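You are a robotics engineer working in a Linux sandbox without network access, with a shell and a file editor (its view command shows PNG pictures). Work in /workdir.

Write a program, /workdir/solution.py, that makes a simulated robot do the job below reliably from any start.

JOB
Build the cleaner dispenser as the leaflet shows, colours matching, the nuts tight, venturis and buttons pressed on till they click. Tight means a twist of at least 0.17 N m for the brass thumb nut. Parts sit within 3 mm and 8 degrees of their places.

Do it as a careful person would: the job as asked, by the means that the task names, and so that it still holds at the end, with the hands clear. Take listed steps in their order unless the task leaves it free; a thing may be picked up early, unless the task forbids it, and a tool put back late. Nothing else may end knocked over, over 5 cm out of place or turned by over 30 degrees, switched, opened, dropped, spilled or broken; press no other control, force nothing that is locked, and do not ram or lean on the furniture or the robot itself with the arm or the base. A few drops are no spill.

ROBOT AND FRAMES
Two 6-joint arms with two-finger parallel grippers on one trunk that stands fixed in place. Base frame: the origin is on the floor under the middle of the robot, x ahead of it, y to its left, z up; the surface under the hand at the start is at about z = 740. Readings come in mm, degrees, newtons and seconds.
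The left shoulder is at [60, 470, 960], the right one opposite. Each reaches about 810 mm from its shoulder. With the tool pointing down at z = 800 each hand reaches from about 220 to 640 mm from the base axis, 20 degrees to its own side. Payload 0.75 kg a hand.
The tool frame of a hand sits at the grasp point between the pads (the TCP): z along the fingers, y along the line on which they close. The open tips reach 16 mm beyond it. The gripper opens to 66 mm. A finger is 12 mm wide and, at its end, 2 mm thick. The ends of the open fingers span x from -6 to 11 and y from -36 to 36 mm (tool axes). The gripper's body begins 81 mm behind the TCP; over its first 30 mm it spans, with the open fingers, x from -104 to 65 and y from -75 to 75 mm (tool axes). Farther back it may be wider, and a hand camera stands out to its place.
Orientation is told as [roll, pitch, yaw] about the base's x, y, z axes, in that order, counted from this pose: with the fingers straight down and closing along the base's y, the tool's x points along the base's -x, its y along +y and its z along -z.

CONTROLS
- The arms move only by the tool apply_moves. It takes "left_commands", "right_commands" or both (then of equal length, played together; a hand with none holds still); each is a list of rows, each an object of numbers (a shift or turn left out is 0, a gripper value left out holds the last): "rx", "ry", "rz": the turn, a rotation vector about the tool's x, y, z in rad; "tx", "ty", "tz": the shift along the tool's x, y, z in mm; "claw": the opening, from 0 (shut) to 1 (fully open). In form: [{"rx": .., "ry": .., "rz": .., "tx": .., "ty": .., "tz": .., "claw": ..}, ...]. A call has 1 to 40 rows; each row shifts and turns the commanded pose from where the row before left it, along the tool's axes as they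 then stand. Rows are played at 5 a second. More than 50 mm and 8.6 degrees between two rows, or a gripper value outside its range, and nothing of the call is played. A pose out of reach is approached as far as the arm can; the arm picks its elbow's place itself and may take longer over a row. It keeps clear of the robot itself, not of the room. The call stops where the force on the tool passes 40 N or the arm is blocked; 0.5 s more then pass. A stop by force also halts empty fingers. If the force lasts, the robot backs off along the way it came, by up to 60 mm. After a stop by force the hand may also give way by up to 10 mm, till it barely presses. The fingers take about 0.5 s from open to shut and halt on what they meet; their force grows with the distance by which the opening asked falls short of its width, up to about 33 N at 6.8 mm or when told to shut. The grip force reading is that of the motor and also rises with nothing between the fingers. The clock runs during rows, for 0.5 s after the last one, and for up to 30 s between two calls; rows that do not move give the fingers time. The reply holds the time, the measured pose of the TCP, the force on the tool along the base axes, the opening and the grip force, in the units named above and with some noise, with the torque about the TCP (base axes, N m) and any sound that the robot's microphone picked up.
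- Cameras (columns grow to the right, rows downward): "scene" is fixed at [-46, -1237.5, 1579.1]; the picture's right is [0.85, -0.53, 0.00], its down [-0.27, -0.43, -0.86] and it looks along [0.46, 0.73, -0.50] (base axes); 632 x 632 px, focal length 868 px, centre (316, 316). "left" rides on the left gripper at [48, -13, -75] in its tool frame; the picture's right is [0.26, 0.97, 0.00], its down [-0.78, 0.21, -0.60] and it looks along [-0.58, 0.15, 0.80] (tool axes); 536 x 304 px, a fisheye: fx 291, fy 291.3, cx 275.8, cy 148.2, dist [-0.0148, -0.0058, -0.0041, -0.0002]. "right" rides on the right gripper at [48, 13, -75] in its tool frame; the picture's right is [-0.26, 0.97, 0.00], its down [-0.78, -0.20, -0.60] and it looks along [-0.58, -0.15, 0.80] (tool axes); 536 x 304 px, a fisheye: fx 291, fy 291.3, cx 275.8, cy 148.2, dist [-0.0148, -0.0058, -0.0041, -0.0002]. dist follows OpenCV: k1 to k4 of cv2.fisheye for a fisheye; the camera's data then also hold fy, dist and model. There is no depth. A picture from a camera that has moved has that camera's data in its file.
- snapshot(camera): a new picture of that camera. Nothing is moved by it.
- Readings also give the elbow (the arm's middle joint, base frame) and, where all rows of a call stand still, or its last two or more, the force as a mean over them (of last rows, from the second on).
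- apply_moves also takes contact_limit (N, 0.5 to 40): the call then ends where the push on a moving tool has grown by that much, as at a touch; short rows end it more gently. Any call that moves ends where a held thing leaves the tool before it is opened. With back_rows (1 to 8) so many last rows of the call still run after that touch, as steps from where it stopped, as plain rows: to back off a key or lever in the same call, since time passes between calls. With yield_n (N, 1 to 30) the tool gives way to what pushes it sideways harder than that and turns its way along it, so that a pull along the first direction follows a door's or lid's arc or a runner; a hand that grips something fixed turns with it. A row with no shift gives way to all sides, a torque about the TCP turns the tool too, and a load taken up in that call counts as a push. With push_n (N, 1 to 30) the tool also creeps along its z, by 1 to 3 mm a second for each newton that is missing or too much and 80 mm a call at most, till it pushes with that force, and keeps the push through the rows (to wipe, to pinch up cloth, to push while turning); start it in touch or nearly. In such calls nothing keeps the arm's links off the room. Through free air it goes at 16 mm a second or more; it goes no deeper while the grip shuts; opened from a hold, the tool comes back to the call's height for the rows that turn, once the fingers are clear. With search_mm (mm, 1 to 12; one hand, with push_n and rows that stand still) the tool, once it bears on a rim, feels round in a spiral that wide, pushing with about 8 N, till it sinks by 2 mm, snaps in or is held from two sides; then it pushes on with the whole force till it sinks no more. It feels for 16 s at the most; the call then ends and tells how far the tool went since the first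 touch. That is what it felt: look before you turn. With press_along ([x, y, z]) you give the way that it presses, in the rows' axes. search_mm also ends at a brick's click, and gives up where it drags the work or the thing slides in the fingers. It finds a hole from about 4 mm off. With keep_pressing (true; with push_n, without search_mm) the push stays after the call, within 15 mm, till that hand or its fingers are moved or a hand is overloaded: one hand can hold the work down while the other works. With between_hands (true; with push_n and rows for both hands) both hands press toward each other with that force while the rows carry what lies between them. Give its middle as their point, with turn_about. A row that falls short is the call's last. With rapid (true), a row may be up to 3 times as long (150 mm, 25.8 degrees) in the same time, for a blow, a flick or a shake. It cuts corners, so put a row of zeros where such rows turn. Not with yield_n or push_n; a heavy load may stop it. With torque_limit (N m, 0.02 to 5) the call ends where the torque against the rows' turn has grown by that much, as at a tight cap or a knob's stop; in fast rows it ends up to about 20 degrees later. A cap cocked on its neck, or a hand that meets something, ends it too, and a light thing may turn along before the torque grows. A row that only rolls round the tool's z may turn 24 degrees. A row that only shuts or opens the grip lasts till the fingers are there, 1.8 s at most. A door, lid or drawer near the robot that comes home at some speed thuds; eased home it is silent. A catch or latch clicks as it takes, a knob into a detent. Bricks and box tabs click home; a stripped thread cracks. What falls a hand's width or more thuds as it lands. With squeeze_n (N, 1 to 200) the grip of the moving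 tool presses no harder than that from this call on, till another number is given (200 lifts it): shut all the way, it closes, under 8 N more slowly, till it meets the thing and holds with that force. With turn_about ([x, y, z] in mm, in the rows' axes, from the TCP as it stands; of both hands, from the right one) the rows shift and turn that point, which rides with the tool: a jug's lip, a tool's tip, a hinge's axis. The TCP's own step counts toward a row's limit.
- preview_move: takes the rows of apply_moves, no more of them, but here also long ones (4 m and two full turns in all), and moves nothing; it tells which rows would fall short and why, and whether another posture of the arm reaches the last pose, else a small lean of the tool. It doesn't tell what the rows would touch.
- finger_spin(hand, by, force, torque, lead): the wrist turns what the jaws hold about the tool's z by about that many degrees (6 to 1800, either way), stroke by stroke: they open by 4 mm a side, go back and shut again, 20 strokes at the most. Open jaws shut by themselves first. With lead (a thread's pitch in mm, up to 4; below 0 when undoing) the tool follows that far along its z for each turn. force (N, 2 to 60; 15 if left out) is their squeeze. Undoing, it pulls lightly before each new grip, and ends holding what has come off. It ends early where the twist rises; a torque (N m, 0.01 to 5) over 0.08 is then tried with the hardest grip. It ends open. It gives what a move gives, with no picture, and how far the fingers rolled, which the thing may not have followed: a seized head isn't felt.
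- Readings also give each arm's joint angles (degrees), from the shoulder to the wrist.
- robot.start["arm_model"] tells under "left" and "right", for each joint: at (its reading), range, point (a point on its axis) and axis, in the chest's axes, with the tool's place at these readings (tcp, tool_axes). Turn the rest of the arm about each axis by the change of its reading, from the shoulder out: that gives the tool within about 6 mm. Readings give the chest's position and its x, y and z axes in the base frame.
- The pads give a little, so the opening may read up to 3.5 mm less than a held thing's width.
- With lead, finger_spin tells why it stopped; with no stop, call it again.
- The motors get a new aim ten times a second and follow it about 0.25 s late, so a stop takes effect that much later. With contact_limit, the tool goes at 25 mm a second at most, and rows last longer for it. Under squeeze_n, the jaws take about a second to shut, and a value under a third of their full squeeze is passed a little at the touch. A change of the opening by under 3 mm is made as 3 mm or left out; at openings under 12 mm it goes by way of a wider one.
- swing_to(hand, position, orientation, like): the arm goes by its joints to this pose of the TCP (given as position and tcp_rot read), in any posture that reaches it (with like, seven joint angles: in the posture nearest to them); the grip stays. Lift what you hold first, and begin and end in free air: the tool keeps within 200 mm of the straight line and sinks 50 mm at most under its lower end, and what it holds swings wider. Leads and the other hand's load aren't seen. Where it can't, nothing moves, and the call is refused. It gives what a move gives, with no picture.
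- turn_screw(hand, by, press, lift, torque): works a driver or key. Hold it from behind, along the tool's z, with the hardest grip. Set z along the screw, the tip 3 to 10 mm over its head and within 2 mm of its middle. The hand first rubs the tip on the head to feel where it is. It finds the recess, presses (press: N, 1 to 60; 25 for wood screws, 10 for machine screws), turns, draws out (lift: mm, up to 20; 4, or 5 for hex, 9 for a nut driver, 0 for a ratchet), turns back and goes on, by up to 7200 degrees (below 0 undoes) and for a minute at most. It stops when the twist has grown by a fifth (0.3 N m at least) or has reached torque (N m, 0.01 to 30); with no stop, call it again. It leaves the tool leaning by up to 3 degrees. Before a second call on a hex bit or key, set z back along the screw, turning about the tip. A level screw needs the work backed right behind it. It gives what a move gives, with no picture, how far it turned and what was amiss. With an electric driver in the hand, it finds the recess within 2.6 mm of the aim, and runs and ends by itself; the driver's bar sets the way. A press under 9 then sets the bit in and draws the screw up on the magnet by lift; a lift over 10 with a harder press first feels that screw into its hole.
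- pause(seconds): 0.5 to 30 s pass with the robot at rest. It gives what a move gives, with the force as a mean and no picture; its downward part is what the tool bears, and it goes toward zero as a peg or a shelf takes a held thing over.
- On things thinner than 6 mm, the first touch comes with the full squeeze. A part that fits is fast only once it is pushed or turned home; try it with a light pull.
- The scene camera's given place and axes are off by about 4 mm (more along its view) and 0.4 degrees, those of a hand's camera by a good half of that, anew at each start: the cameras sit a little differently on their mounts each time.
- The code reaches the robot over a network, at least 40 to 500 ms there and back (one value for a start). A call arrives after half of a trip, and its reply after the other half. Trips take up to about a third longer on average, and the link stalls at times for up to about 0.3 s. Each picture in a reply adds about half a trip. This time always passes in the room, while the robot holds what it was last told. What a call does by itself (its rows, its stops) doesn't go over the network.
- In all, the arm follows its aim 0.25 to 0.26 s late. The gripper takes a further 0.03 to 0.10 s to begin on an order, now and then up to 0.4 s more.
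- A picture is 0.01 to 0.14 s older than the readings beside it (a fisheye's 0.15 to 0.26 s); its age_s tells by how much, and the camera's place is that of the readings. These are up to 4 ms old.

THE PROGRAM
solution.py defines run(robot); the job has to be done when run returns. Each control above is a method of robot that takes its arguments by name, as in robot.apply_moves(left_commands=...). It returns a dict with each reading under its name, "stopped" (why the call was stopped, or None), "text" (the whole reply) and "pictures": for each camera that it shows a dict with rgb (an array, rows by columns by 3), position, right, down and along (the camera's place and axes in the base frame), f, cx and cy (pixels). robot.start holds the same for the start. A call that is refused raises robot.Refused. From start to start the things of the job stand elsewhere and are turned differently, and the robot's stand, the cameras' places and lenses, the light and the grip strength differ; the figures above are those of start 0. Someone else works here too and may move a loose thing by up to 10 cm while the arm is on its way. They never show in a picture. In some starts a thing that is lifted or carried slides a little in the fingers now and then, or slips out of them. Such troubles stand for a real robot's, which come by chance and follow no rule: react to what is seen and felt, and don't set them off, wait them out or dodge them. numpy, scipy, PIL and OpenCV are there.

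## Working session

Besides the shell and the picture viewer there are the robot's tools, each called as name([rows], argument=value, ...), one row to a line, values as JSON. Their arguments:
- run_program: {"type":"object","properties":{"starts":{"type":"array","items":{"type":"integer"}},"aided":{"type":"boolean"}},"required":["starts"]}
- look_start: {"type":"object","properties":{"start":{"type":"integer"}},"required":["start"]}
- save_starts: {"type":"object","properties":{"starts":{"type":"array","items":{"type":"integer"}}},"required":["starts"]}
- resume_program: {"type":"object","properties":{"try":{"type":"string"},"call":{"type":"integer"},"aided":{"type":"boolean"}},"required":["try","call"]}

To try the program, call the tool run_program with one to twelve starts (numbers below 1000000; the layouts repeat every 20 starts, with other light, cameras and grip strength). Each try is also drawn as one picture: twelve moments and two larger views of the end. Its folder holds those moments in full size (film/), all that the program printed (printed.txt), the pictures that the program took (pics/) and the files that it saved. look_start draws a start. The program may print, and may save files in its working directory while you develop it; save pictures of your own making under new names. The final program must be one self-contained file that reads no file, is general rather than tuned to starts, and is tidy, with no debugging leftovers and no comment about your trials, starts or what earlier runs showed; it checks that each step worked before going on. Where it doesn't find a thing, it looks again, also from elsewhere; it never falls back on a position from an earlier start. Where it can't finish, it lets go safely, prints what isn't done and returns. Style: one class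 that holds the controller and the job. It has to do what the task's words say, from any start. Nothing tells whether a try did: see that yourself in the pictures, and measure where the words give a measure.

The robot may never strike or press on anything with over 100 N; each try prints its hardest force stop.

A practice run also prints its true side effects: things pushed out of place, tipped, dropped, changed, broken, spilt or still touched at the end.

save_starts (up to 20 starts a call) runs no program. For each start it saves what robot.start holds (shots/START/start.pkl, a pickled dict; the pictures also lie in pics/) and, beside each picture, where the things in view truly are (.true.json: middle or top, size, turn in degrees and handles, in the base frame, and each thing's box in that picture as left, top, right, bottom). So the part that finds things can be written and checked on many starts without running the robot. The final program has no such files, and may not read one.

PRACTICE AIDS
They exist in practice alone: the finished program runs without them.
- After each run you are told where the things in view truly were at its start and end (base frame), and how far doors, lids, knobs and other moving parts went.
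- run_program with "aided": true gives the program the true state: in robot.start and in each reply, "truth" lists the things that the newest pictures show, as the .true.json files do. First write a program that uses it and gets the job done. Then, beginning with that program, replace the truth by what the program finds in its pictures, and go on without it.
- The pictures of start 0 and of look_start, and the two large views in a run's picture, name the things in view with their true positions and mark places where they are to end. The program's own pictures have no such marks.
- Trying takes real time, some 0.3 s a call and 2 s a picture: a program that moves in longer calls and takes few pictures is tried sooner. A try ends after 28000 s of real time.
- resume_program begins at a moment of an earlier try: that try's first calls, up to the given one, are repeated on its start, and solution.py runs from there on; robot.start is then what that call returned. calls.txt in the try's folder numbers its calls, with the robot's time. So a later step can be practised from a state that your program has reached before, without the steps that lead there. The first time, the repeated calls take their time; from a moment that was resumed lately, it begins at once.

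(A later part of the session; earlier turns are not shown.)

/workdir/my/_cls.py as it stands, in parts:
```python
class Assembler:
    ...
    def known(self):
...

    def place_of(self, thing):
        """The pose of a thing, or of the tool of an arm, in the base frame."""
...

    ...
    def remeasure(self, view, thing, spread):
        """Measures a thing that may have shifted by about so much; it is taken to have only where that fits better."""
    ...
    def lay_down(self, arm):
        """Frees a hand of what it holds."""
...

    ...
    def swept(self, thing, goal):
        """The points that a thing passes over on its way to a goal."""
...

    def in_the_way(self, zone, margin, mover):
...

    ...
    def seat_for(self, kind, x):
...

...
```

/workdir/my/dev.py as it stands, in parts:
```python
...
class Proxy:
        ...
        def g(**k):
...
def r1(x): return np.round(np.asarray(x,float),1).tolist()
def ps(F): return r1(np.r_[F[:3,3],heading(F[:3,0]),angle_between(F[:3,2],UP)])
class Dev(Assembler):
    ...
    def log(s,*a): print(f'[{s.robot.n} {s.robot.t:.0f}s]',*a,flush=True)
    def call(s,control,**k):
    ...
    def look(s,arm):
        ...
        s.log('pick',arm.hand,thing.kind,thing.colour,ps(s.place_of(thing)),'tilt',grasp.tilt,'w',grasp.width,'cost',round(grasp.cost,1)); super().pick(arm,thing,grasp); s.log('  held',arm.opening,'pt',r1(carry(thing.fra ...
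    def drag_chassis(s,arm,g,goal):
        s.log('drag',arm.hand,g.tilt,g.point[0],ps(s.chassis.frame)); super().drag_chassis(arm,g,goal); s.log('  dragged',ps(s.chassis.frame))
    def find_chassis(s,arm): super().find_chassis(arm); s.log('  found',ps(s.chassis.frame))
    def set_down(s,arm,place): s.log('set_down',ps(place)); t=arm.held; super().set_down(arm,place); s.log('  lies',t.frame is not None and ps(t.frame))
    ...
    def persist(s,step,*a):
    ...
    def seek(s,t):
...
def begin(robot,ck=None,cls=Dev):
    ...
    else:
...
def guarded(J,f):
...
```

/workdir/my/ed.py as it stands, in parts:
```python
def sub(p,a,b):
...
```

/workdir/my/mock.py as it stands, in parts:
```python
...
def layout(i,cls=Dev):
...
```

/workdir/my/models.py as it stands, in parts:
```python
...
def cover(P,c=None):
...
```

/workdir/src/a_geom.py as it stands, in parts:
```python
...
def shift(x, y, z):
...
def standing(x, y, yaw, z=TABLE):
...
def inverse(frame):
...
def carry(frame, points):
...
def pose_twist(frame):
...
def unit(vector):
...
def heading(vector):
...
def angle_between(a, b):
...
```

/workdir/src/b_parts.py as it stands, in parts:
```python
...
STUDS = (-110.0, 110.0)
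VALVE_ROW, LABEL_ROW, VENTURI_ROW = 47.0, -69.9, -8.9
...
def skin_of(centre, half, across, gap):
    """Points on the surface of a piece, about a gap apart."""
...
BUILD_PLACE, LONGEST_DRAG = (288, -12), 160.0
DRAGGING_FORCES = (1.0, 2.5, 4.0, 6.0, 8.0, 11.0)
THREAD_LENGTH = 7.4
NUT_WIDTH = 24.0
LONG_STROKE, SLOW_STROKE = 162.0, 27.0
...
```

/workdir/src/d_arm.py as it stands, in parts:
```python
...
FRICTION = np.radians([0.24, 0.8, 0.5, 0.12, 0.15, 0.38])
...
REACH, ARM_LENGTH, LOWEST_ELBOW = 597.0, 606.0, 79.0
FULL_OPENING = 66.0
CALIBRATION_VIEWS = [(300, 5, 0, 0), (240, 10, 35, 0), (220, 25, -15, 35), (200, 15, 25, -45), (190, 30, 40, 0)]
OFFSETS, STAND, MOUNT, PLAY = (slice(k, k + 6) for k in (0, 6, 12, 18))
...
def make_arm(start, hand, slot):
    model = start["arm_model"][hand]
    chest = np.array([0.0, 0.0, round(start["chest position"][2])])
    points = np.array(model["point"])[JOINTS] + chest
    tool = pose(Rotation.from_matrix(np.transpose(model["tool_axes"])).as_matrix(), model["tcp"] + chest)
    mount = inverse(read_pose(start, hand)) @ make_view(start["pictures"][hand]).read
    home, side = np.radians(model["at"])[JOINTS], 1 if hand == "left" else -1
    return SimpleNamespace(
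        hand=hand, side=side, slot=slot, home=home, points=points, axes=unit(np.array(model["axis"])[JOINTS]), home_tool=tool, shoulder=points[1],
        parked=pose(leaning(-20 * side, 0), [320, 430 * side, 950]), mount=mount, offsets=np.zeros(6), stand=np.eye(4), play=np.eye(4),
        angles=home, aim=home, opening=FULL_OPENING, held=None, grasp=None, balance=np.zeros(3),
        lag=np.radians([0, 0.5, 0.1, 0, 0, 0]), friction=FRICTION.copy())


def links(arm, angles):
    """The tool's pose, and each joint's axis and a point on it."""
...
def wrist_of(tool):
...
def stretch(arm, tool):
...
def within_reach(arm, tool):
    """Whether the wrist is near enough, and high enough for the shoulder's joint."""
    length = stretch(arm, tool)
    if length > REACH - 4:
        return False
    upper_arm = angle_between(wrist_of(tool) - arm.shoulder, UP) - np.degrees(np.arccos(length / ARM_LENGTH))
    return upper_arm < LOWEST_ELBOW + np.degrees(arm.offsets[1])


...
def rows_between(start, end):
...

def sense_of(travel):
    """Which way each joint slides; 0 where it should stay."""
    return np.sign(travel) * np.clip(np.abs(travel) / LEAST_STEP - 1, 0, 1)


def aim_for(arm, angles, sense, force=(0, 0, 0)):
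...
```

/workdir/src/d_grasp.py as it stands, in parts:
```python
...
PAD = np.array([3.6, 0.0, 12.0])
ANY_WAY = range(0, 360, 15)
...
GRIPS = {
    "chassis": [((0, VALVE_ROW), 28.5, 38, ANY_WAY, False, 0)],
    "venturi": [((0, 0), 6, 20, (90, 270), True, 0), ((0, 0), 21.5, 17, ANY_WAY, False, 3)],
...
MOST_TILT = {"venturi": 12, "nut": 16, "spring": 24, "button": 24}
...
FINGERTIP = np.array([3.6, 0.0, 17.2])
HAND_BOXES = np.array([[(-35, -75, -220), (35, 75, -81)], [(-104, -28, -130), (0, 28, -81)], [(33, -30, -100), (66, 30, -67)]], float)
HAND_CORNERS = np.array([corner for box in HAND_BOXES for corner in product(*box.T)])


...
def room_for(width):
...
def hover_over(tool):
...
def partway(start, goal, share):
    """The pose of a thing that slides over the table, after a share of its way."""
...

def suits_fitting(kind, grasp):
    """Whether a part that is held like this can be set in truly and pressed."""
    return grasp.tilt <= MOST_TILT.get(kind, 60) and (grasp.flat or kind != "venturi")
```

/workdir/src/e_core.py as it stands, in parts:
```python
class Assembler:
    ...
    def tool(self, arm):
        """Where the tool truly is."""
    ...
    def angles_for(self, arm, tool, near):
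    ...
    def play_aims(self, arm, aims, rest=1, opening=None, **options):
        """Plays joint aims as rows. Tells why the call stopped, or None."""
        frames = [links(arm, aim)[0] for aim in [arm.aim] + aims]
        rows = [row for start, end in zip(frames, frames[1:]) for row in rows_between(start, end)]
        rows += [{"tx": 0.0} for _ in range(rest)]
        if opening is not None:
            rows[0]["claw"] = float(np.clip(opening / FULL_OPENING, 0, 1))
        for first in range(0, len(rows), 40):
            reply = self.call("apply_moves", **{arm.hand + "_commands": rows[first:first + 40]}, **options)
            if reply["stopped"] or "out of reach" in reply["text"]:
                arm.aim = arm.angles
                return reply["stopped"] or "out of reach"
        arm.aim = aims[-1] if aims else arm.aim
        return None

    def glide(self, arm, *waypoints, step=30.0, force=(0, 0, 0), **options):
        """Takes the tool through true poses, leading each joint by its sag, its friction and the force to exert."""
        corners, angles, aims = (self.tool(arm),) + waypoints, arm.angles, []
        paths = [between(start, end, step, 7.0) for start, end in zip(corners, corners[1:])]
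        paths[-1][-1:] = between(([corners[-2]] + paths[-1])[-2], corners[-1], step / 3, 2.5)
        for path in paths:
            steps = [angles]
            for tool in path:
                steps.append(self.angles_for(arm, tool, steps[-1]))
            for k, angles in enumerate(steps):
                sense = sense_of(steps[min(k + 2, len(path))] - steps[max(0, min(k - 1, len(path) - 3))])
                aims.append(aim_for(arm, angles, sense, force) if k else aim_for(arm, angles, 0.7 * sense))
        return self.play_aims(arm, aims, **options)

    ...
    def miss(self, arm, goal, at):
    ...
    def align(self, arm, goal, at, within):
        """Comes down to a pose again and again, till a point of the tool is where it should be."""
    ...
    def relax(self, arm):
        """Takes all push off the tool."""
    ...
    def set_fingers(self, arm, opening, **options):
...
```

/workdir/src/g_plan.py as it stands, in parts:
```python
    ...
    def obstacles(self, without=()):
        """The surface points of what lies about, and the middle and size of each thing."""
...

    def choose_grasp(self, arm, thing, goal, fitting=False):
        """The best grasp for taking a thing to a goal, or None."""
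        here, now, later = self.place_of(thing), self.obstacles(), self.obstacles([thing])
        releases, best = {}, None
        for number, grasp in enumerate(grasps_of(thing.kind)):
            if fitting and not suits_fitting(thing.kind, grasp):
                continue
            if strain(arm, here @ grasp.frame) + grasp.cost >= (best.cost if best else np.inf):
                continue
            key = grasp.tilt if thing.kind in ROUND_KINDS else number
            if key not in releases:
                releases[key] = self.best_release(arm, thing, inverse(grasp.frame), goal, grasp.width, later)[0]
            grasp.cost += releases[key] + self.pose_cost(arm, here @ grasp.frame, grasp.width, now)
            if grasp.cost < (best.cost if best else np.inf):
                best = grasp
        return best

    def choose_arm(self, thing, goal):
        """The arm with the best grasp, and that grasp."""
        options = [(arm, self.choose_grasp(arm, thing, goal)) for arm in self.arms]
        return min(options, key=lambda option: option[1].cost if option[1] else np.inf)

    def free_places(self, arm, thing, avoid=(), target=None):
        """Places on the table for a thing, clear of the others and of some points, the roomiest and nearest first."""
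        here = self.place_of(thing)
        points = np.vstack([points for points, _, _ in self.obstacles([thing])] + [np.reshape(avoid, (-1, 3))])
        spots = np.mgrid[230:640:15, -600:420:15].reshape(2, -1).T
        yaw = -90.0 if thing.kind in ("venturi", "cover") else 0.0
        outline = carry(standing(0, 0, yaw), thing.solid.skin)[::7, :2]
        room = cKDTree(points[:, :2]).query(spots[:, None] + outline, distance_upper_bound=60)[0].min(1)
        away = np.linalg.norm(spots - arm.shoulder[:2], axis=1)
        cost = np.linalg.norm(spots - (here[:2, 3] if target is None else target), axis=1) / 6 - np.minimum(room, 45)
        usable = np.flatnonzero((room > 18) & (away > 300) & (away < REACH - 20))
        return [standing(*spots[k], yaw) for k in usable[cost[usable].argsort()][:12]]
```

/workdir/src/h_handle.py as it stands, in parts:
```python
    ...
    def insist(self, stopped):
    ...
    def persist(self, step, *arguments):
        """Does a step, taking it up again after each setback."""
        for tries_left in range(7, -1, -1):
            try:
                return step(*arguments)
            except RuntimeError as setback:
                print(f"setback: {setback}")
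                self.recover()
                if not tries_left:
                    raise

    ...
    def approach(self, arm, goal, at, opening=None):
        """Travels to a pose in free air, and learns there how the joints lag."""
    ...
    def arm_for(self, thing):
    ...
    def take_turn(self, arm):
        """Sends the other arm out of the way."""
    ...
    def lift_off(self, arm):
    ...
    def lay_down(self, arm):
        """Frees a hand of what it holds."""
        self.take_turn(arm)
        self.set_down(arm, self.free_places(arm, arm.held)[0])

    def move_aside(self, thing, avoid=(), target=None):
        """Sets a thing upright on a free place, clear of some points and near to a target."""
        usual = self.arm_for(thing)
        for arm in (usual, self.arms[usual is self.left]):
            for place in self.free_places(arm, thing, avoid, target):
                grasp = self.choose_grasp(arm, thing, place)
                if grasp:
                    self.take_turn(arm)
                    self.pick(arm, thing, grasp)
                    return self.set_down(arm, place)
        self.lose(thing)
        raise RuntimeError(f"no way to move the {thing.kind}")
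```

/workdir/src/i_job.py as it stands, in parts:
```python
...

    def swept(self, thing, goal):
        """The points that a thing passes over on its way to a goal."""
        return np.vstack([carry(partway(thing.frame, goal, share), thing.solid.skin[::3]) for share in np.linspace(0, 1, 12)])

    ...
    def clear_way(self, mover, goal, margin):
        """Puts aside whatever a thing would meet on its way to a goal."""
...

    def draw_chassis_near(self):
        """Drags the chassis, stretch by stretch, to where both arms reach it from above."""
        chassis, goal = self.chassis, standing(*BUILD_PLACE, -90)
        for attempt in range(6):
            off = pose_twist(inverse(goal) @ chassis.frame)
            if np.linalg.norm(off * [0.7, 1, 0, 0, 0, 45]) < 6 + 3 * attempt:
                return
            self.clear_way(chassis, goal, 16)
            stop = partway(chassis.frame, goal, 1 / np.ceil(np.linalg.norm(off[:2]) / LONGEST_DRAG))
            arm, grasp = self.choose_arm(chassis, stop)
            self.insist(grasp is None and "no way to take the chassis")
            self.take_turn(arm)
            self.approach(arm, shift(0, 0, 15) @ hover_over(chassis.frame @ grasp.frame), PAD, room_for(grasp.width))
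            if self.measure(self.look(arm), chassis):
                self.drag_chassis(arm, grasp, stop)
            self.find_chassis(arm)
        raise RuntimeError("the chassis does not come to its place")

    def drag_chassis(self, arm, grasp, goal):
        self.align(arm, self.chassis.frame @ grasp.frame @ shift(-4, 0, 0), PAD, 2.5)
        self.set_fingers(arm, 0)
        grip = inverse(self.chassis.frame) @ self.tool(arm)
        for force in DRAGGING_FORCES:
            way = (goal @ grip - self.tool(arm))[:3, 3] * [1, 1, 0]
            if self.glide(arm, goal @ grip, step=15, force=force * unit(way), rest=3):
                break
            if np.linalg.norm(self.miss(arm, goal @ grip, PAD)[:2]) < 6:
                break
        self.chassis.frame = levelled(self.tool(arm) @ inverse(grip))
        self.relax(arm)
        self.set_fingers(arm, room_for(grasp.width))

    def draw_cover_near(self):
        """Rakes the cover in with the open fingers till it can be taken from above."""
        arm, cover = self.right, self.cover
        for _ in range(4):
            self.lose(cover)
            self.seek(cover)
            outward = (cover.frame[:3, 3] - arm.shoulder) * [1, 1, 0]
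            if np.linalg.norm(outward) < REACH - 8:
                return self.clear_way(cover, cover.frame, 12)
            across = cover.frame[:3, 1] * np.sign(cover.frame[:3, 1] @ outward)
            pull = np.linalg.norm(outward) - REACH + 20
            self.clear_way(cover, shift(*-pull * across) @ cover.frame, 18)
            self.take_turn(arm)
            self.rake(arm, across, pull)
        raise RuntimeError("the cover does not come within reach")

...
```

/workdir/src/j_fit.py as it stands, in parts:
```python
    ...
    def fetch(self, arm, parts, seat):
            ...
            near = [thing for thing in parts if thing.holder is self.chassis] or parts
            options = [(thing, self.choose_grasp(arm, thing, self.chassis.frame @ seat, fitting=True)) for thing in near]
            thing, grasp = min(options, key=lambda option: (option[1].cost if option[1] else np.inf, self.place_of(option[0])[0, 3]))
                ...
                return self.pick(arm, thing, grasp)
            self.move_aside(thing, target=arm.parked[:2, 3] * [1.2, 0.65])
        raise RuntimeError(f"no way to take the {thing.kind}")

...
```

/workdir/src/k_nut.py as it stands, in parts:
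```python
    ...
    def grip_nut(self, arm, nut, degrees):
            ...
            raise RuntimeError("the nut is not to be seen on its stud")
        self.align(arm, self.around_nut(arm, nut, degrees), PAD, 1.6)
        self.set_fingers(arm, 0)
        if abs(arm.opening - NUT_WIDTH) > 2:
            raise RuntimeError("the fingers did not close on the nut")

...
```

View /workdir/start0/pics/000_scene.png

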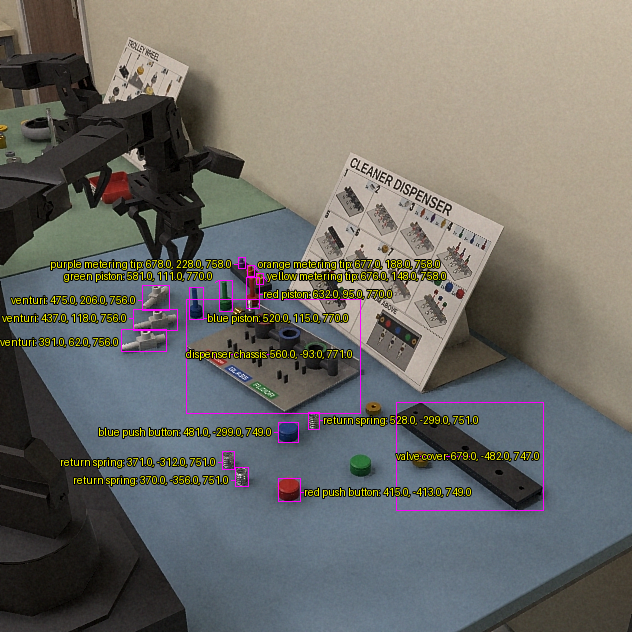

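```bash
cd /workdir
python3 - <<'E'
import sys; sys.path.insert(0,'my')
from ed import sub
sub('src/d_arm.py','''    """Whether the wrist is near enough, and high enough for the shoulder's joint."""
    length = stretch(arm, tool)
    if length > REACH - 4:
        return False
    upper_arm = angle_between(wrist_of(tool) - arm.shoulder, UP) - np.degrees(np.arccos(length / ARM_LENGTH))
    return upper_arm < LOWEST_ELBOW + np.degrees(arm.offsets[1])
''','''    """Whether the shoulder's and the wrist's joints allow a pose, and the hand is clear of the robot's stand."""
    outward, length = wrist_of(tool) - arm.shoulder, stretch(arm, tool)
    if length > REACH - 4 - arm.margin:
        return False
    slope, bend = angle_between(outward, UP), np.degrees(np.arccos(length / ARM_LENGTH))
    lean = np.degrees(np.arctan2(tool[:2, 2] @ unit(outward[:2]), -tool[2, 2]))
    corners = carry(tool, HAND_CORNERS)
    return (slope - bend < LOWEST_ELBOW + np.degrees(arm.offsets[1]) - arm.margin / 5 and slope + bend + lean < 168 - arm.margin
            and not ((corners[:, 0] < STAND_FRONT + arm.margin) & (corners[:, 2] < STAND_TOP)).any())
''')
sub('src/d_arm.py','FULL_OPENING = 66.0\n','''STAND_FRONT, STAND_TOP = 182.0, 900.0
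HAND_BOXES = np.array([[(-35, -75, -220), (35, 75, -81)], [(-104, -28, -130), (0, 28, -81)], [(33, -30, -100), (66, 30, -67)]], float)
HAND_CORNERS = np.array([corner for box in HAND_BOXES for corner in product(*box.T)])
FULL_OPENING = 66.0
''')
sub('src/d_grasp.py','''HAND_BOXES = np.array([[(-35, -75, -220), (35, 75, -81)], [(-104, -28, -130), (0, 28, -81)], [(33, -30, -100), (66, 30, -67)]], float)
HAND_CORNERS = np.array([corner for box in HAND_BOXES for corner in product(*box.T)])
''','')
sub('src/d_arm.py','friction=FRICTION.copy())','friction=FRICTION.copy(), margin=0.0)')
sub('src/d_arm.py','''def sense_of(travel):''','''def rows_for(arm, aims, rest):
    frames = [links(arm, aim)[0] for aim in [arm.aim] + aims]
    return [row for start, end in zip(frames, frames[1:]) for row in rows_between(start, end)] + [{"tx": 0.0} for _ in range(rest)]


def sense_of(travel):''')
sub('src/e_core.py','''        frames = [links(arm, aim)[0] for aim in [arm.aim] + aims]
        rows = [row for start, end in zip(frames, frames[1:]) for row in rows_between(start, end)]
        rows += [{"tx": 0.0} for _ in range(rest)]
''','''        rows = rows_for(arm, aims, rest)
''')
sub('src/h_handle.py','''        """Does a step, taking it up again after each setback."""
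''','''        """Does a step, taking it up again after each setback, and keeping farther from the arms' limits where they were met."""
''')
sub('src/h_handle.py','''        for tries_left in range(7, -1, -1):
            try:''','''        margin = 0.0
        for tries_left in range(7, -1, -1):
            self.left.margin = self.right.margin = margin
            try:''')
sub('src/h_handle.py','''                print(f"setback: {setback}")
''','''                print(f"setback: {setback}")
                margin += 5 * ("out of reach" in str(setback))
''')
sub('src/d_grasp.py','''    "chassis": [((0, VALVE_ROW), 28.5, 38, ANY_WAY, False, 0)],''','''    "chassis": [((x, VALVE_ROW), 28.5, 17.4, ANY_WAY, False, 0) for x in STUDS],''')
sub('src/d_grasp.py','''def suits_fitting(kind, grasp):
    """Whether a part that is held like this can be set in truly and pressed."""
    return grasp.tilt <= MOST_TILT.get(kind, 60) and (grasp.flat or kind != "venturi")
''','''def suits_fitting(arm, thing, grasp):
    """Whether a part that is held like this can be set in truly and pressed."""
    return grasp.tilt <= MOST_TILT.get(thing.kind, 60) and (grasp.flat or thing.kind != "venturi")


def suits_dragging(arm, thing, grasp):
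    """Whether the hand stays over its own half of the chassis."""
    return (arm.side * carry(grasp.frame, HAND_CORNERS)[:, 0] < -25).all()
''')
sub('src/g_plan.py','def choose_grasp(self, arm, thing, goal, fitting=False):','def choose_grasp(self, arm, thing, goal, suits=None):')
sub('src/g_plan.py','if fitting and not suits_fitting(thing.kind, grasp):','if suits and not suits(arm, thing, grasp):')
sub('src/g_plan.py','''    def choose_arm(self, thing, goal):
        """The arm with the best grasp, and that grasp."""
        options = [(arm, self.choose_grasp(arm, thing, goal)) for arm in self.arms]
        return min(options, key=lambda option: option[1].cost if option[1] else np.inf)

''','')
sub('src/g_plan.py','''    def free_places(self, arm, thing, avoid=(), target=None):
        """Places on the table for a thing, clear of the others and of some points, the roomiest and nearest first."""''','''    def free_places(self, thing, avoid=()):
        """Handy places on the table for a thing, clear of the others and of some points, the roomiest and nearest first."""''')
sub('src/g_plan.py','np.mgrid[230:640:15','np.mgrid[290:640:15')
sub('src/g_plan.py','spots - arm.shoulder[:2]','spots - self.arm_for(thing).shoulder[:2]')
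sub('src/g_plan.py','spots - (here[:2, 3] if target is None else target)','spots - here[:2, 3]')
sub('src/g_plan.py','(away > 300)','(away > 380)')
sub('src/h_handle.py','self.free_places(arm, arm.held)[0]','self.free_places(arm.held)[0]')
sub('src/h_handle.py','''    def move_aside(self, thing, avoid=(), target=None):
        """Sets a thing upright on a free place, clear of some points and near to a target."""''','''    def move_aside(self, thing, avoid=()):
        """Sets a thing upright on a free place, clear of some points."""''')
sub('src/h_handle.py','self.free_places(arm, thing, avoid, target)','self.free_places(thing, avoid)')
sub('src/j_fit.py','self.move_aside(thing, target=arm.parked[:2, 3] * [1.2, 0.65])','self.move_aside(thing)')
sub('src/j_fit.py','self.chassis.frame @ seat, fitting=True)','self.chassis.frame @ seat, suits_fitting)')
sub('src/k_nut.py','''PAD, 1.6)
        self.set_fingers(arm, 0)''','''PAD, 1.6)
        self.relax(arm)
        self.set_fingers(arm, 0)''')
s=open('src/i_job.py').read()
a=s.index('    def draw_chassis_near'); b=s.index('    def draw_cover_near')
s=s[:a]+'''    def draw_chassis_near(self):
        """Drags the chassis by its two posts, stretch by stretch, to where both arms reach it from above."""
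        chassis, goal = self.chassis, standing(*BUILD_PLACE, -90)
        for attempt in range(6):
            off = pose_twist(inverse(goal) @ chassis.frame)
            if np.linalg.norm(off * [0.7, 1, 0, 0, 0, 70]) < 4 + 2 * attempt:
                return
            self.clear_way(chassis, goal, 16)
            stop = partway(chassis.frame, goal, 1 / np.ceil(np.linalg.norm(off[:2]) / LONGEST_DRAG))
            self.take_turn(self.left)
            try:
                self.drag_chassis([self.take_post(arm, stop) for arm in self.arms], stop)
            finally:
                self.release_posts()
        raise RuntimeError("the chassis does not come to its place")

    def take_post(self, arm, goal):
        """Grips the chassis by the post on an arm's side. Gives the pose of the tool on the chassis."""
        chassis = self.chassis
        grasp = self.choose_grasp(arm, chassis, goal, suits_dragging)
        self.insist(grasp is None and "no way to take the chassis")
        self.approach(arm, shift(0, 0, 15) @ hover_over(chassis.frame @ grasp.frame), PAD, room_for(grasp.width))
        self.insist(not self.remeasure(self.look(arm), chassis, [6, 6, 0, 0, 0, 2]) and "the chassis is not where it was")
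        self.align(arm, chassis.frame @ grasp.frame @ shift(-2, 0, 0), PAD, 1.5)
        self.set_fingers(arm, 0)
        self.insist(abs(arm.opening - grasp.width) > 3 and "the fingers did not close on the post")
        return inverse(chassis.frame) @ self.tool(arm)

    def release_posts(self):
        for arm in self.arms:
            self.relax(arm)
            self.set_fingers(arm, max(arm.opening, room_for(POST_WIDTH)))
        for arm in self.arms:
            self.lift_off(arm)
        self.take_turn(self.left)
        self.find_chassis(self.left)

    def drag_chassis(self, grips, goal):
        """Pulls with both hands, harder and harder, till the chassis is at a goal."""
        for force in DRAGGING_FORCES:
            aims = [self.dragging_aims(arm, grip, goal, force) for arm, grip in zip(self.arms, grips)]
            stopped = self.play_together(aims)
            posts = [carry(self.tool(arm) @ inverse(grip), [x, VALVE_ROW, 0]) for arm, grip, x in zip(self.arms, grips, STUDS)]
            self.chassis.frame = standing(*np.mean(posts, 0)[:2], heading(posts[1] - posts[0])) @ shift(0, -VALVE_ROW, 0)
            if stopped or all(np.linalg.norm(self.miss(arm, goal @ grip, PAD)[:2]) < 5 for arm, grip in zip(self.arms, grips)):
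                return

    def dragging_aims(self, arm, grip, goal, force):
        way, angles, aims = self.miss(arm, goal @ grip, PAD) * [1, 1, 0], arm.angles, []
        pull = force * way / max(np.linalg.norm(way), 8)
        for share in np.linspace(0, 1, 3 + int(np.linalg.norm((goal - self.chassis.frame)[:2, 3]) / 10))[1:]:
            before, angles = angles, self.angles_for(arm, partway(self.chassis.frame, goal, share) @ grip, angles)
            aims.append(aim_for(arm, angles, sense_of(angles - before), pull))
        return aims

'''+s[b:]
open('src/i_job.py','w').write(s)
sub('src/e_core.py','''    def glide(self''','''    def play_together(self, aims):
        """Plays joint aims for both arms at once."""
        rows = [rows_for(arm, own, 8) for arm, own in zip(self.arms, aims)]
        left, right = map(list, zip(*zip(*rows)))
        reply = self.call("apply_moves", left_commands=left, right_commands=right)
        stopped = reply["stopped"] or "out of reach" in reply["text"]
        for arm, own in zip(self.arms, aims):
            arm.aim = arm.angles if stopped else own[-1]
        return stopped

    def glide(self''')
sub('src/b_parts.py','NUT_WIDTH = 24.0','NUT_WIDTH, POST_WIDTH = 24.0, 17.4')
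sub('src/b_parts.py','DRAGGING_FORCES = (1.0, 2.5, 4.0, 6.0, 8.0, 11.0)','DRAGGING_FORCES = (1.0, 2.0, 3.0, 4.0, 5.5, 7.0)')
sub('src/d_grasp.py','28.5, 17.4, ANY_WAY','28.5, POST_WIDTH, ANY_WAY')
sub('my/dev.py','''    def drag_chassis(s,arm,g,goal):
        s.log('drag',arm.hand,g.tilt,g.point[0],ps(s.chassis.frame)); super().drag_chassis(arm,g,goal); s.log('  dragged',ps(s.chassis.frame))
''','''    def drag_chassis(s,g,goal):
        s.log('drag',[round(angle_between(x[:3,2],-UP)) for x in g],ps(s.chassis.frame),'->',ps(goal)); super().drag_chassis(g,goal); s.log('  dragged',ps(s.chassis.frame))
    def play_together(s,aims):
        r=super().play_together(aims); s.log('    pulled',[(r1(carry(s.tool(a),PAD)),a.opening,s.robot.last[a.hand+'_contact_force']) for a in s.arms]); return r
''')
E
cat my/mock.py; cat my/t55.py
```

```text
"""planner check over the 20 layouts, no simulation"""
from dev import *
from truth import truth
KIND={'chassis':'chassis','cover':'cover','venturi':'venturi','piston':'piston','tip':'tip','spring':'spring','button':'button'}
def layout(i,cls=Dev):
    S=pickle.load(open(f'/workdir/shots/{i}/start.pkl','rb')); J=cls(SimpleNamespace(start=S,n=0,t=0))
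    for t in truth(i):
        w=t['name'].split(); kind=w[-1]; F=standing(*t['centre'][:2],t['yaw'],743 if kind=='tip' else 740)
        F=F@shift(8,-2,0) if kind=='chassis' else F@shift(0,7,0) if kind=='venturi' else F
        for th in J.things:
            if th.kind==kind and th.frame is None and (th.colour==w[0] or w[0] not in HUES): th.frame=F; break
    tips=[t for t in J.known() if t.kind=='tip']
    if len(tips)==3: J.rack.frame=standing(*np.mean([t.frame[:2,3] for t in tips],0),heading(tips[0].frame[:3,0]))
    return J
from mock import *
goal=standing(*BUILD_PLACE,-90)
for i in range(20):
  out=[]
  for off in (-4,0):
    J=layout(i)
    for a in J.arms: a.offsets[1]=np.radians(off)
    stop=partway(J.chassis.frame,goal,.5); arm,g=J.choose_arm(J.chassis,stop); o=[arm.hand[0]+str(g and g.tilt)]
    for t in J.in_the_way(J.swept(J.chassis,goal),16,J.chassis): t.frame=None
    J.chassis.frame=goal
    for kind,colour,x in STEPS:
        parts=[t for t in J.known() if (t.kind,t.colour)==(kind,colour) and not t.fitted]
        if not parts or kind=='cover': continue
        seat=shift(x,VENTURI_ROW,29) if kind=='tip' else J.seat_for(kind,x); arm=J.arm_for(parts[0])
        opts=[(t,J.choose_grasp(arm,t,goal@seat,True)) for t in parts]; t,g=min(opts,key=lambda o:(o[1].cost if o[1] else np.inf,o[0].frame[0,3]))
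        s=str(g and g.tilt)
        if not g:
            for pl in J.free_places(arm,t,(),arm.parked[:2,3]*[1.2,.65]):
                g0=J.choose_grasp(arm,t,pl)
                if g0: t.frame=pl; g=J.choose_grasp(arm,t,goal@seat,True); s=f'({g0.tilt}>{g and g.tilt})'; break
        o.append(kind[0]+s); t.holder=J.chassis; t.frame=seat; t.fitted=True
    out.append(' '.join(o))
  print(i,*out,sep=' | ',flush=True)
```

```bash
cd /workdir/my; cat > t55.py <<'E'
from mock import *
goal=standing(*BUILD_PLACE,-90)
for i in range(20):
  out=[]
  for off in (-4,):
    J=layout(i); o=[]
    for a in J.arms: a.offsets[1]=np.radians(off)
    for t in J.in_the_way(J.swept(J.chassis,goal),16,J.chassis):
        arm=J.arm_for(t); zone=J.swept(J.chassis,goal); ok=None
        for pl in J.free_places(t,zone):
            if J.choose_grasp(arm,t,pl): ok=pl; break
        if ok is None: o.append('NOPLACE')
        t.frame=ok
    for share in (.5,1):
        stop=partway(J.chassis.frame,goal,share); gs=[J.choose_grasp(a,J.chassis,stop,suits_dragging) for a in J.arms]; o.append('/'.join(str(g and g.tilt) for g in gs)); J.chassis.frame=stop
    J.chassis.frame=shift(-4,0,0)@goal
    for kind,colour,x in STEPS:
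        parts=[t for t in J.known() if (t.kind,t.colour)==(kind,colour) and not t.fitted]
        if not parts or kind=='cover': continue
        seat=shift(x,VENTURI_ROW,29) if kind=='tip' else J.seat_for(kind,x); arm=J.arm_for(parts[0])
        opts=[(t,J.choose_grasp(arm,t,J.chassis.frame@seat,suits_fitting)) for t in parts]; t,g=min(opts,key=lambda o:(o[1].cost if o[1] else np.inf,o[0].frame[0,3]))
        s=str(g and g.tilt)
        if not g:
            for pl in J.free_places(t):
                g0=J.choose_grasp(arm,t,pl)
                if g0: t.frame=pl; g=J.choose_grasp(arm,t,J.chassis.frame@seat,suits_fitting); s=f'({g0.tilt}>{g and g.tilt})'; break
        o.append(kind[0]+s); t.holder=J.chassis; t.frame=seat; t.fitted=True
    out.append(' '.join(o))
  print(i,*out,sep=' | ',flush=True)
E
time python3 t55.py
```

```text
0 | None/16 12/12 v0 v0 v4 t36 t24 t28 p32 p4 p16 s4 s0 s0 b4 b0
1 | 16/24 12/12 v0 v0 v4 t24 t20 t20 p0 p0 p8 s4 s0 s0 b4 b0
2 | 12/20 12/12 v0 v0 v4 t36 t24 t28 p16 p0 p8 s4 s0 s0 b4 b4
3 | 16/28 12/12 v0 v0 v4 t16 t12 t16 p20 p0 p8 s4 s0 s0 b4 b0
4 | 12/16 12/12 v0 v0 v4 t32 t20 t24 p0 p0 p12 s4 s0 s0 b4 b0
5 | 20/28 12/12 v0 v0 v4 t24 t20 t20 p0 p0 p8 s4 s0 s0 b4 b0
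6 | 24/12 12/12 v0 v0 v4 t24 t20 t20 p0 p0 p28 s4 s0 s0 b4 b0
7 | None/12 12/12 v0 v0 v4 t40 t20 t28 p12 p0 p36 s4 s0 s0 b4 b0
8 | 36/12 12/12 v0 v0 v4 t24 t32 t28 p0 p0 p8 s4 s0 s0 b4 b0
9 | 32/24 12/12 v0 v0 v4 t24 t16 t20 p4 p0 p12 s4 s0 s0 b4 b0
10 | 20/12 12/12 v0 v0 v4 t16 t12 t16 p40 p0 p32 s4 s0 s0 b4 b0
11 | 32/12 12/12 v0 v0 v4 t20 t16 t16 p4 p0 p8 s4 s0 s0 b4 b0
12 | 24/12 12/12 v0 v0 v4 t16 t8 t12 p0 p0 p40 s4 s0 s0 b4 b0
13 | 32/12 12/12 v0 v0 v4 t32 t16 t20 p0 p0 p8 s4 s0 s4 b4 b0
14 | 16/24 12/12 v0 v0 v4 t12 t16 t12 p16 p0 p28 s4 s0 s0 b4 b0
15 | 28/12 12/12 v0 v0 v4 t28 t24 t24 p0 p0 p12 s4 s0 s0 b4 b0
16 | 24/12 12/12 v0 v0 v4 t40 t20 t28 p0 p0 p8 s4 s0 s0 b4 b0
17 | 32/12 12/12 v0 v0 v4 t20 t12 t16 p0 p0 p40 s4 s0 s0 b4 b0
18 | 28/12 12/12 v0 v0 v4 t20 t24 t20 p0 p4 p8 s4 s0 s0 b4 b0
19 | 24/12 12/12 v0 v0 v4 t24 t16 t20 p0 p0 p8 s4 s0 s0 b4 b0
real	0m39.758s
user	0m39.224s
sys	0m0.203s
```

```bash
cd /workdir; cat > my/slides.py <<'E'
import sys,re,glob,os
# in-hand shifts seen at the first look after a pick
for pat in sys.argv[1:]:
  for d in sorted(glob.glob(f'/workdir/runs/{int(pat):03d}_start*'),key=lambda d:int(d.split('start')[1])):
    f=d+'/log.txt' if os.path.exists(d+'/log.txt') else d+'/printed.txt'
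    out=[]; held=None; n=0
    for l in open(f):
        m=re.search(r'pick \w+ (\w+)',l)
        if m: kind=m[1]; held=None
        if '  held ' in l: held=kind; n+=1
        if 'leaving' in l or ' lies ' in l or 'RECOVER' in l: held=None
        if held and 'held thing left' in l: out.append(held[:3]+':DROP'); held=None
        m=re.search(r'see (\d+) (\w+) \w+ (None|\(.*\)) d\(tool\) (\[.*\])',l)
        if m and held and m[2]==held:
            v=eval(m[4]); q=eval(m[3])
            if q is None: out.append(f'{held[:3]}@{m[1]}:None')
            elif sum(x*x for x in v)>1.9**2: out.append(f'{held[:3]}@{m[1]}:{v[0]},{v[2]}')
    print(d.split('/')[-1],n,' '.join(out))
E
python3 my/slides.py 41 42 43 44
```

```text
041_start0 16 spr@130:0.5,-2.8
041_start1 19 spr@108:1.6,-3.9
042_start2 22 nut@66:None
042_start3 8 
042_start5 21 nut@63:None
042_start6 16 nut@65:None nut@87:-3.7,-0.8 nut@88:None nut@92:None nut@93:None nut@94:None
042_start7 22 
042_start8 5 ven@82:2.9,-5.1 ven@87:1.5,-2.5
043_start0 8 
043_start1 10 
043_start4 8 
043_start8 9 
043_start9 0 
043_start11 6 
043_start12 7 
043_start13 9 nut@62:None
043_start15 9 ven@39:1.0,2.5
043_start17 7 
043_start18 6 
043_start19 0 
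044_start100 15 cov@77:-0.1,2.0 nut:DROP nut@89:2.0,1.6
044_start101 23 
044_start103 4 
044_start106 24 pis@51:None pis@51:None
044_start108 22 
044_start109 23 
044_start110 23 but@115:0.8,1.9
044_start111 1 spr@27:2.0,0.5
044_start113 22 nut@126:2.0,1.8 nut@127:-0.8,2.6
044_start119 21 nut@75:3.4,3.4
```

```bash
cd /workdir; python3 - <<'E'
import sys; sys.path.insert(0,'my')
from ed import sub
sub('src/d_arm.py','FULL_OPENING = 66.0\n','''HAND_SKIN = np.vstack([skin_of(box.mean(0), np.ptp(box, axis=0) / 2, np.zeros(3, bool), 20) for box in HAND_BOXES])
FULL_OPENING = 66.0
''')
sub('src/g_plan.py','''    def choose_grasp(self, arm, thing, goal, suits=None):
        """The best grasp for taking a thing to a goal, or None."""
        here, now, later = self.place_of(thing), self.obstacles(), self.obstacles([thing])''','''    def choose_grasp(self, arm, thing, goal, suits=None, without=()):
        """The best grasp for taking a thing to a goal, or None."""
        here, now, later = self.place_of(thing), self.obstacles(without), self.obstacles([thing, *without])''')
s=open('src/i_job.py').read()
a=s.index('    def swept'); b=s.index('    def release_posts')
s=s[:a]+'''    def loose_parts(self):
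        return [thing for thing in self.known() if thing.holder is None and thing.kind not in ("chassis", "rack")]

    def in_the_way(self, zone, margin, mover):
        tree = cKDTree(zone)
        return [thing for thing in self.loose_parts()
                if thing is not mover and tree.query(carry(thing.frame, thing.solid.skin))[0].min() < margin]

    def clear_way(self, zone, margin, mover):
        """Puts aside whatever stands near the points that a thing, or a hand, is to pass."""
        for arm in self.arms:
            if arm.held:
                self.lay_down(arm)
        for _ in self.things:
            for thing in self.things:
                if thing is not self.rack:
                    self.seek(thing)
            blockers = self.in_the_way(zone, margin, mover)
            if not blockers:
                return
            self.move_aside(min(blockers, key=lambda blocker: blocker.frame[0, 3]), zone)
        raise RuntimeError(f"no room for the {mover.kind}")

    def draw_chassis_near(self):
        """Drags the chassis by its two posts, stretch by stretch, to where both arms reach it from above."""
        chassis, goal = self.chassis, standing(*BUILD_PLACE, -90)
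        for attempt in range(6):
            off = pose_twist(inverse(goal) @ chassis.frame)
            if np.linalg.norm(off * [0.7, 1, 0, 0, 0, 70]) < 4 + 2 * attempt:
                return
            stop = partway(chassis.frame, goal, 1 / np.ceil(np.linalg.norm(off[:2]) / LONGEST_DRAG))
            grasps = [self.choose_grasp(arm, chassis, stop, suits_dragging, self.loose_parts()) for arm in self.arms]
            self.insist(None in grasps and "no way to take the chassis")
            hands = np.vstack([carry(grasp.frame, HAND_SKIN) for grasp in grasps])
            self.clear_way(np.vstack([swept(chassis.solid.skin, chassis.frame, goal),
                                      swept(hands[hands[:, 2] < 85], chassis.frame, stop)]), 16, chassis)
            self.take_turn(self.left)
            try:
                self.drag_chassis([self.take_post(arm, grasp) for arm, grasp in zip(self.arms, grasps)], stop)
            finally:
                self.release_posts()
        raise RuntimeError("the chassis does not come to its place")

    def take_post(self, arm, grasp):
        """Grips the chassis by a post. Gives the pose of the tool on the chassis."""
        chassis = self.chassis
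        self.approach(arm, shift(0, 0, 15) @ hover_over(chassis.frame @ grasp.frame), PAD, room_for(grasp.width))
        self.insist(not self.remeasure(self.look(arm), chassis, [6, 6, 0, 0, 0, 2]) and "the chassis is not where it was")
        self.align(arm, chassis.frame @ grasp.frame @ shift(-2, 0, 0), PAD, 1.5)
        self.set_fingers(arm, 0)
        self.insist(abs(arm.opening - grasp.width) > 3 and "the fingers did not close on the post")
        return inverse(chassis.frame) @ self.tool(arm)

'''+s[b:]
s=s.replace('self.clear_way(cover, cover.frame, 12)','self.clear_way(carry(cover.frame, cover.solid.skin), 12, cover)')
s=s.replace('self.clear_way(cover, shift(*-pull * across) @ cover.frame, 18)','self.clear_way(swept(cover.solid.skin, cover.frame, shift(*-pull * across) @ cover.frame), 18, cover)')
open('src/i_job.py','w').write(s)
sub('src/d_grasp.py','''def suits_fitting(''','''def swept(points, start, goal):
    """Where the points of a thing pass as it slides to a goal."""
    return np.vstack([carry(partway(start, goal, share), points) for share in np.linspace(0, 1, 16)])


def suits_fitting(''')
E
cat > solution.py <<'E'
import sys; sys.path.insert(0,'/workdir/my')
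from dev import *
def run(robot):
    J=begin(robot); J.verbose=2
    def f():
        J.persist(J.get_ready); J.persist(J.draw_chassis_near)
    guarded(J,f)
E
cd my; python3 view.py 44.106 "[50,51,52]" 3 1
```

```text
(no output)
```

run_program(starts=[100,103,108,111], aided=true)

```text
start 100: the program ran to its end; ended at 273 s after 157 calls; force stops 0; side effects: none; picture: runs/047_start100/film.png
truly, at the start (base frame, mm): dispenser chassis middle [560.0, -93.0, 771.0], turned -79.0 degrees; red piston middle [632.0, 95.0, 770.0], turned 80.0 degrees; yellow metering tip middle [676.0, 148.0, 758.0], turned 89.0 degrees; return spring middle [371.0, -312.0, 751.0], turned 88.0 degrees; blue piston middle [520.0, 114.0, 770.0], turned 84.0 degrees; purple metering tip middle [678.0, 228.0, 758.0], turned 89.0 degrees; return spring middle [527.0, -299.0, 751.0], turned 90.0 degrees; green piston middle [581.0, 111.0, 770.0], turned 85.0 degrees; orange metering tip middle [677.0, 188.0, 758.0], turned 89.0 degrees; return spring middle [370.0, -356.0, 751.0], turned 64.0 degrees; valve cover middle [679.0, -482.0, 747.0], turned -86.0 degrees; venturi middle [391.0, 62.0, 756.0], turned -94.0 degrees; red push button middle [415.0, -413.0, 749.0], turned 101.0 degrees; venturi middle [438.0, 118.0, 756.0], turned -96.0 degrees; blue push button middle [481.0, -300.0, 749.0], turned 74.0 degrees; venturi middle [475.0, 206.0, 756.0], turned -55.0 degrees
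truly, at the end (base frame, mm): dispenser chassis middle [291.0, -6.0, 771.0], turned -92.0 degrees; red piston middle [632.0, 95.0, 770.0], turned 80.0 degrees; yellow metering tip middle [676.0, 148.0, 758.0], turned 89.0 degrees; return spring middle [371.0, -312.0, 751.0], turned 88.0 degrees; blue piston middle [544.0, 174.0, 770.0], turned 84.0 degrees; purple metering tip middle [678.0, 228.0, 758.0], turned 89.0 degrees; return spring middle [527.0, -299.0, 751.0], turned 90.0 degrees; green piston middle [581.0, 111.0, 770.0], turned 85.0 degrees; orange metering tip middle [677.0, 188.0, 758.0], turned 89.0 degrees; return spring middle [370.0, -356.0, 751.0], turned 64.0 degrees; valve cover middle [679.0, -482.0, 747.0], turned -86.0 degrees; venturi middle [341.0, 191.0, 756.0], turned -91.0 degrees; red push button middle [415.0, -413.0, 749.0], turned 101.0 degrees; venturi middle [387.0, 252.0, 756.0], turned -90.0 degrees; blue push button middle [481.0, -300.0, 749.0], turned 74.0 degrees; venturi middle [475.0, 206.0, 756.0], turned -55.0 degrees
0 setbacks;

start 103: the program ran to its end; ended at 260 s after 143 calls; force stops 0; side effects: none; picture: runs/047_start103/film.png
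truly, at the start (base frame, mm): dispenser chassis middle [559.0, -23.0, 771.0], turned -70.0 degrees; red piston middle [657.0, 205.0, 770.0], turned 93.0 degrees; yellow metering tip middle [664.0, 255.0, 758.0], turned 85.0 degrees; return spring middle [328.0, -165.0, 751.0], turned 70.0 degrees; blue piston middle [581.0, 347.0, 770.0], turned 62.0 degrees; purple metering tip middle [671.0, 335.0, 758.0], turned 85.0 degrees; return spring middle [440.0, -266.0, 751.0], turned 118.0 degrees; green piston middle [597.0, 188.0, 770.0], turned 109.0 degrees; orange metering tip middle [667.0, 295.0, 758.0], turned 85.0 degrees; return spring middle [389.0, -317.0, 751.0], turned 100.0 degrees; valve cover middle [684.0, -375.0, 747.0], turned -78.0 degrees; venturi middle [359.0, 124.0, 756.0], turned -83.0 degrees; red push button middle [593.0, -397.0, 749.0], turned 84.0 degrees; venturi middle [358.0, 209.0, 756.0], turned -114.0 degrees; blue push button middle [537.0, -251.0, 749.0], turned 96.0 degrees; venturi middle [515.0, 208.0, 756.0], turned -97.0 degrees
truly, at the end (base frame, mm): dispenser chassis middle [296.0, -4.0, 771.0], turned -91.0 degrees; red piston middle [657.0, 205.0, 770.0], turned 93.0 degrees; yellow metering tip middle [664.0, 255.0, 758.0], turned 85.0 degrees; return spring middle [366.0, -228.0, 751.0], turned 71.0 degrees; blue piston middle [581.0, 347.0, 770.0], turned 62.0 degrees; purple metering tip middle [671.0, 335.0, 758.0], turned 85.0 degrees; return spring middle [440.0, -266.0, 751.0], turned 118.0 degrees; green piston middle [597.0, 188.0, 770.0], turned 109.0 degrees; orange metering tip middle [667.0, 295.0, 758.0], turned 85.0 degrees; return spring middle [389.0, -317.0, 751.0], turned 100.0 degrees;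 valve cover middle [684.0, -375.0, 747.0], turned -78.0 degrees; venturi middle [422.0, 266.0, 756.0], turned -90.0 degrees; red push button middle [593.0, -397.0, 749.0], turned 84.0 degrees; venturi middle [358.0, 209.0, 756.0], turned -114.0 degrees; blue push button middle [537.0, -251.0, 749.0], turned 96.0 degrees; venturi middle [515.0, 208.0, 756.0], turned -97.0 degrees
0 setbacks;

start 108: the program ran to its end; ended at 294 s after 169 calls; force stops 0; side effects: none; picture: runs/047_start108/film.png
truly, at the start (base frame, mm): dispenser chassis middle [563.0, -21.0, 771.0], turned -105.0 degrees; red piston middle [495.0, 185.0, 770.0], turned 128.0 degrees; yellow metering tip middle [682.0, 243.0, 758.0], turned 55.0 degrees; return spring middle [403.0, -150.0, 751.0], turned 104.0 degrees; blue piston middle [456.0, 311.0, 770.0], turned 75.0 degrees; purple metering tip middle [728.0, 308.0, 758.0], turned 55.0 degrees; return spring middle [472.0, -247.0, 751.0], turned 65.0 degrees; green piston middle [592.0, 191.0, 770.0], turned 125.0 degrees; orange metering tip middle [705.0, 275.0, 758.0], turned 55.0 degrees; return spring middle [386.0, -346.0, 751.0], turned 121.0 degrees; valve cover middle [659.0, -361.0, 747.0], turned -92.0 degrees; venturi middle [378.0, 159.0, 756.0], turned -92.0 degrees; red push button middle [513.0, -401.0, 749.0], turned 115.0 degrees; venturi middle [500.0, 233.0, 756.0], turned -90.0 degrees; blue push button middle [537.0, -219.0, 749.0], turned 61.0 degrees; venturi middle [554.0, 369.0, 756.0], turned -76.0 degrees
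truly, at the end (base frame, mm): dispenser chassis middle [293.0, -6.0, 771.0], turned -92.0 degrees; red piston middle [495.0, 185.0, 770.0], turned 128.0 degrees; yellow metering tip middle [682.0, 243.0, 758.0], turned 55.0 degrees; return spring middle [409.0, -213.0, 751.0], turned 89.0 degrees; blue piston middle [456.0, 311.0, 770.0], turned 75.0 degrees; purple metering tip middle [728.0, 308.0, 758.0], turned 55.0 degrees; return spring middle [472.0, -247.0, 751.0], turned 65.0 degrees; green piston middle [592.0, 191.0, 770.0], turned 125.0 degrees; orange metering tip middle [705.0, 275.0, 758.0], turned 55.0 degrees; return spring middle [386.0, -346.0, 751.0], turned 121.0 degrees; valve cover middle [659.0, -361.0, 747.0], turned -92.0 degrees; venturi middle [329.0, 192.0, 756.0], turned -90.0 degrees; red push button middle [513.0, -401.0, 749.0], turned 115.0 degrees; venturi middle [500.0, 233.0, 756.0], turned -90.0 degrees; blue push button middle [537.0, -219.0, 749.0], turned 61.0 degrees; venturi middle [554.0, 369.0, 756.0], turned -76.0 degrees
0 setbacks;

start 111: the program ran to its end; ended at 229 s after 112 calls; force stops 0; side effects: none; picture: runs/047_start111/film.png
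truly, at the start (base frame, mm): dispenser chassis middle [551.0, -1.0, 771.0], turned -111.0 degrees; red piston middle [614.0, 258.0, 770.0], turned 96.0 degrees; yellow metering tip middle [665.0, 245.0, 758.0], turned 78.0 degrees; return spring middle [361.0, -182.0, 751.0], turned 62.0 degrees; blue piston middle [519.0, 342.0, 770.0], turned 77.0 degrees; purple metering tip middle [681.0, 323.0, 758.0], turned 78.0 degrees; return spring middle [362.0, -284.0, 751.0], turned 118.0 degrees; green piston middle [583.0, 202.0, 770.0], turned 83.0 degrees; orange metering tip middle [673.0, 284.0, 758.0], turned 78.0 degrees; return spring middle [417.0, -337.0, 751.0], turned 96.0 degrees; valve cover middle [662.0, -366.0, 747.0], turned -94.0 degrees; venturi middle [513.0, 203.0, 756.0], turned -108.0 degrees; red push button middle [549.0, -384.0, 749.0], turned 92.0 degrees; venturi middle [517.0, 262.0, 756.0], turned -85.0 degrees; blue push button middle [504.0, -252.0, 749.0], turned 87.0 degrees; venturi middle [383.0, 303.0, 756.0], turned -114.0 degrees
truly, at the end (base frame, mm): dispenser chassis middle [296.0, -6.0, 771.0], turned -92.0 degrees; red piston middle [614.0, 258.0, 770.0], turned 96.0 degrees; yellow metering tip middle [665.0, 245.0, 758.0], turned 78.0 degrees; return spring middle [361.0, -182.0, 751.0], turned 62.0 degrees; blue piston middle [519.0, 342.0, 770.0], turned 77.0 degrees; purple metering tip middle [681.0, 323.0, 758.0], turned 78.0 degrees; return spring middle [362.0, -284.0, 751.0], turned 118.0 degrees; green piston middle [583.0, 202.0, 770.0], turned 83.0 degrees; orange metering tip middle [673.0, 284.0, 758.0], turned 78.0 degrees; return spring middle [417.0, -337.0, 751.0], turned 96.0 degrees; valve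 cover middle [662.0, -366.0, 747.0], turned -94.0 degrees; venturi middle [513.0, 203.0, 756.0], turned -108.0 degrees; red push button middle [549.0, -384.0, 749.0], turned 92.0 degrees; venturi middle [517.0, 262.0, 756.0], turned -85.0 degrees; blue push button middle [504.0, -252.0, 749.0], turned 87.0 degrees; venturi middle [383.0, 303.0, 756.0], turned -114.0 degrees
0 setbacks;
```

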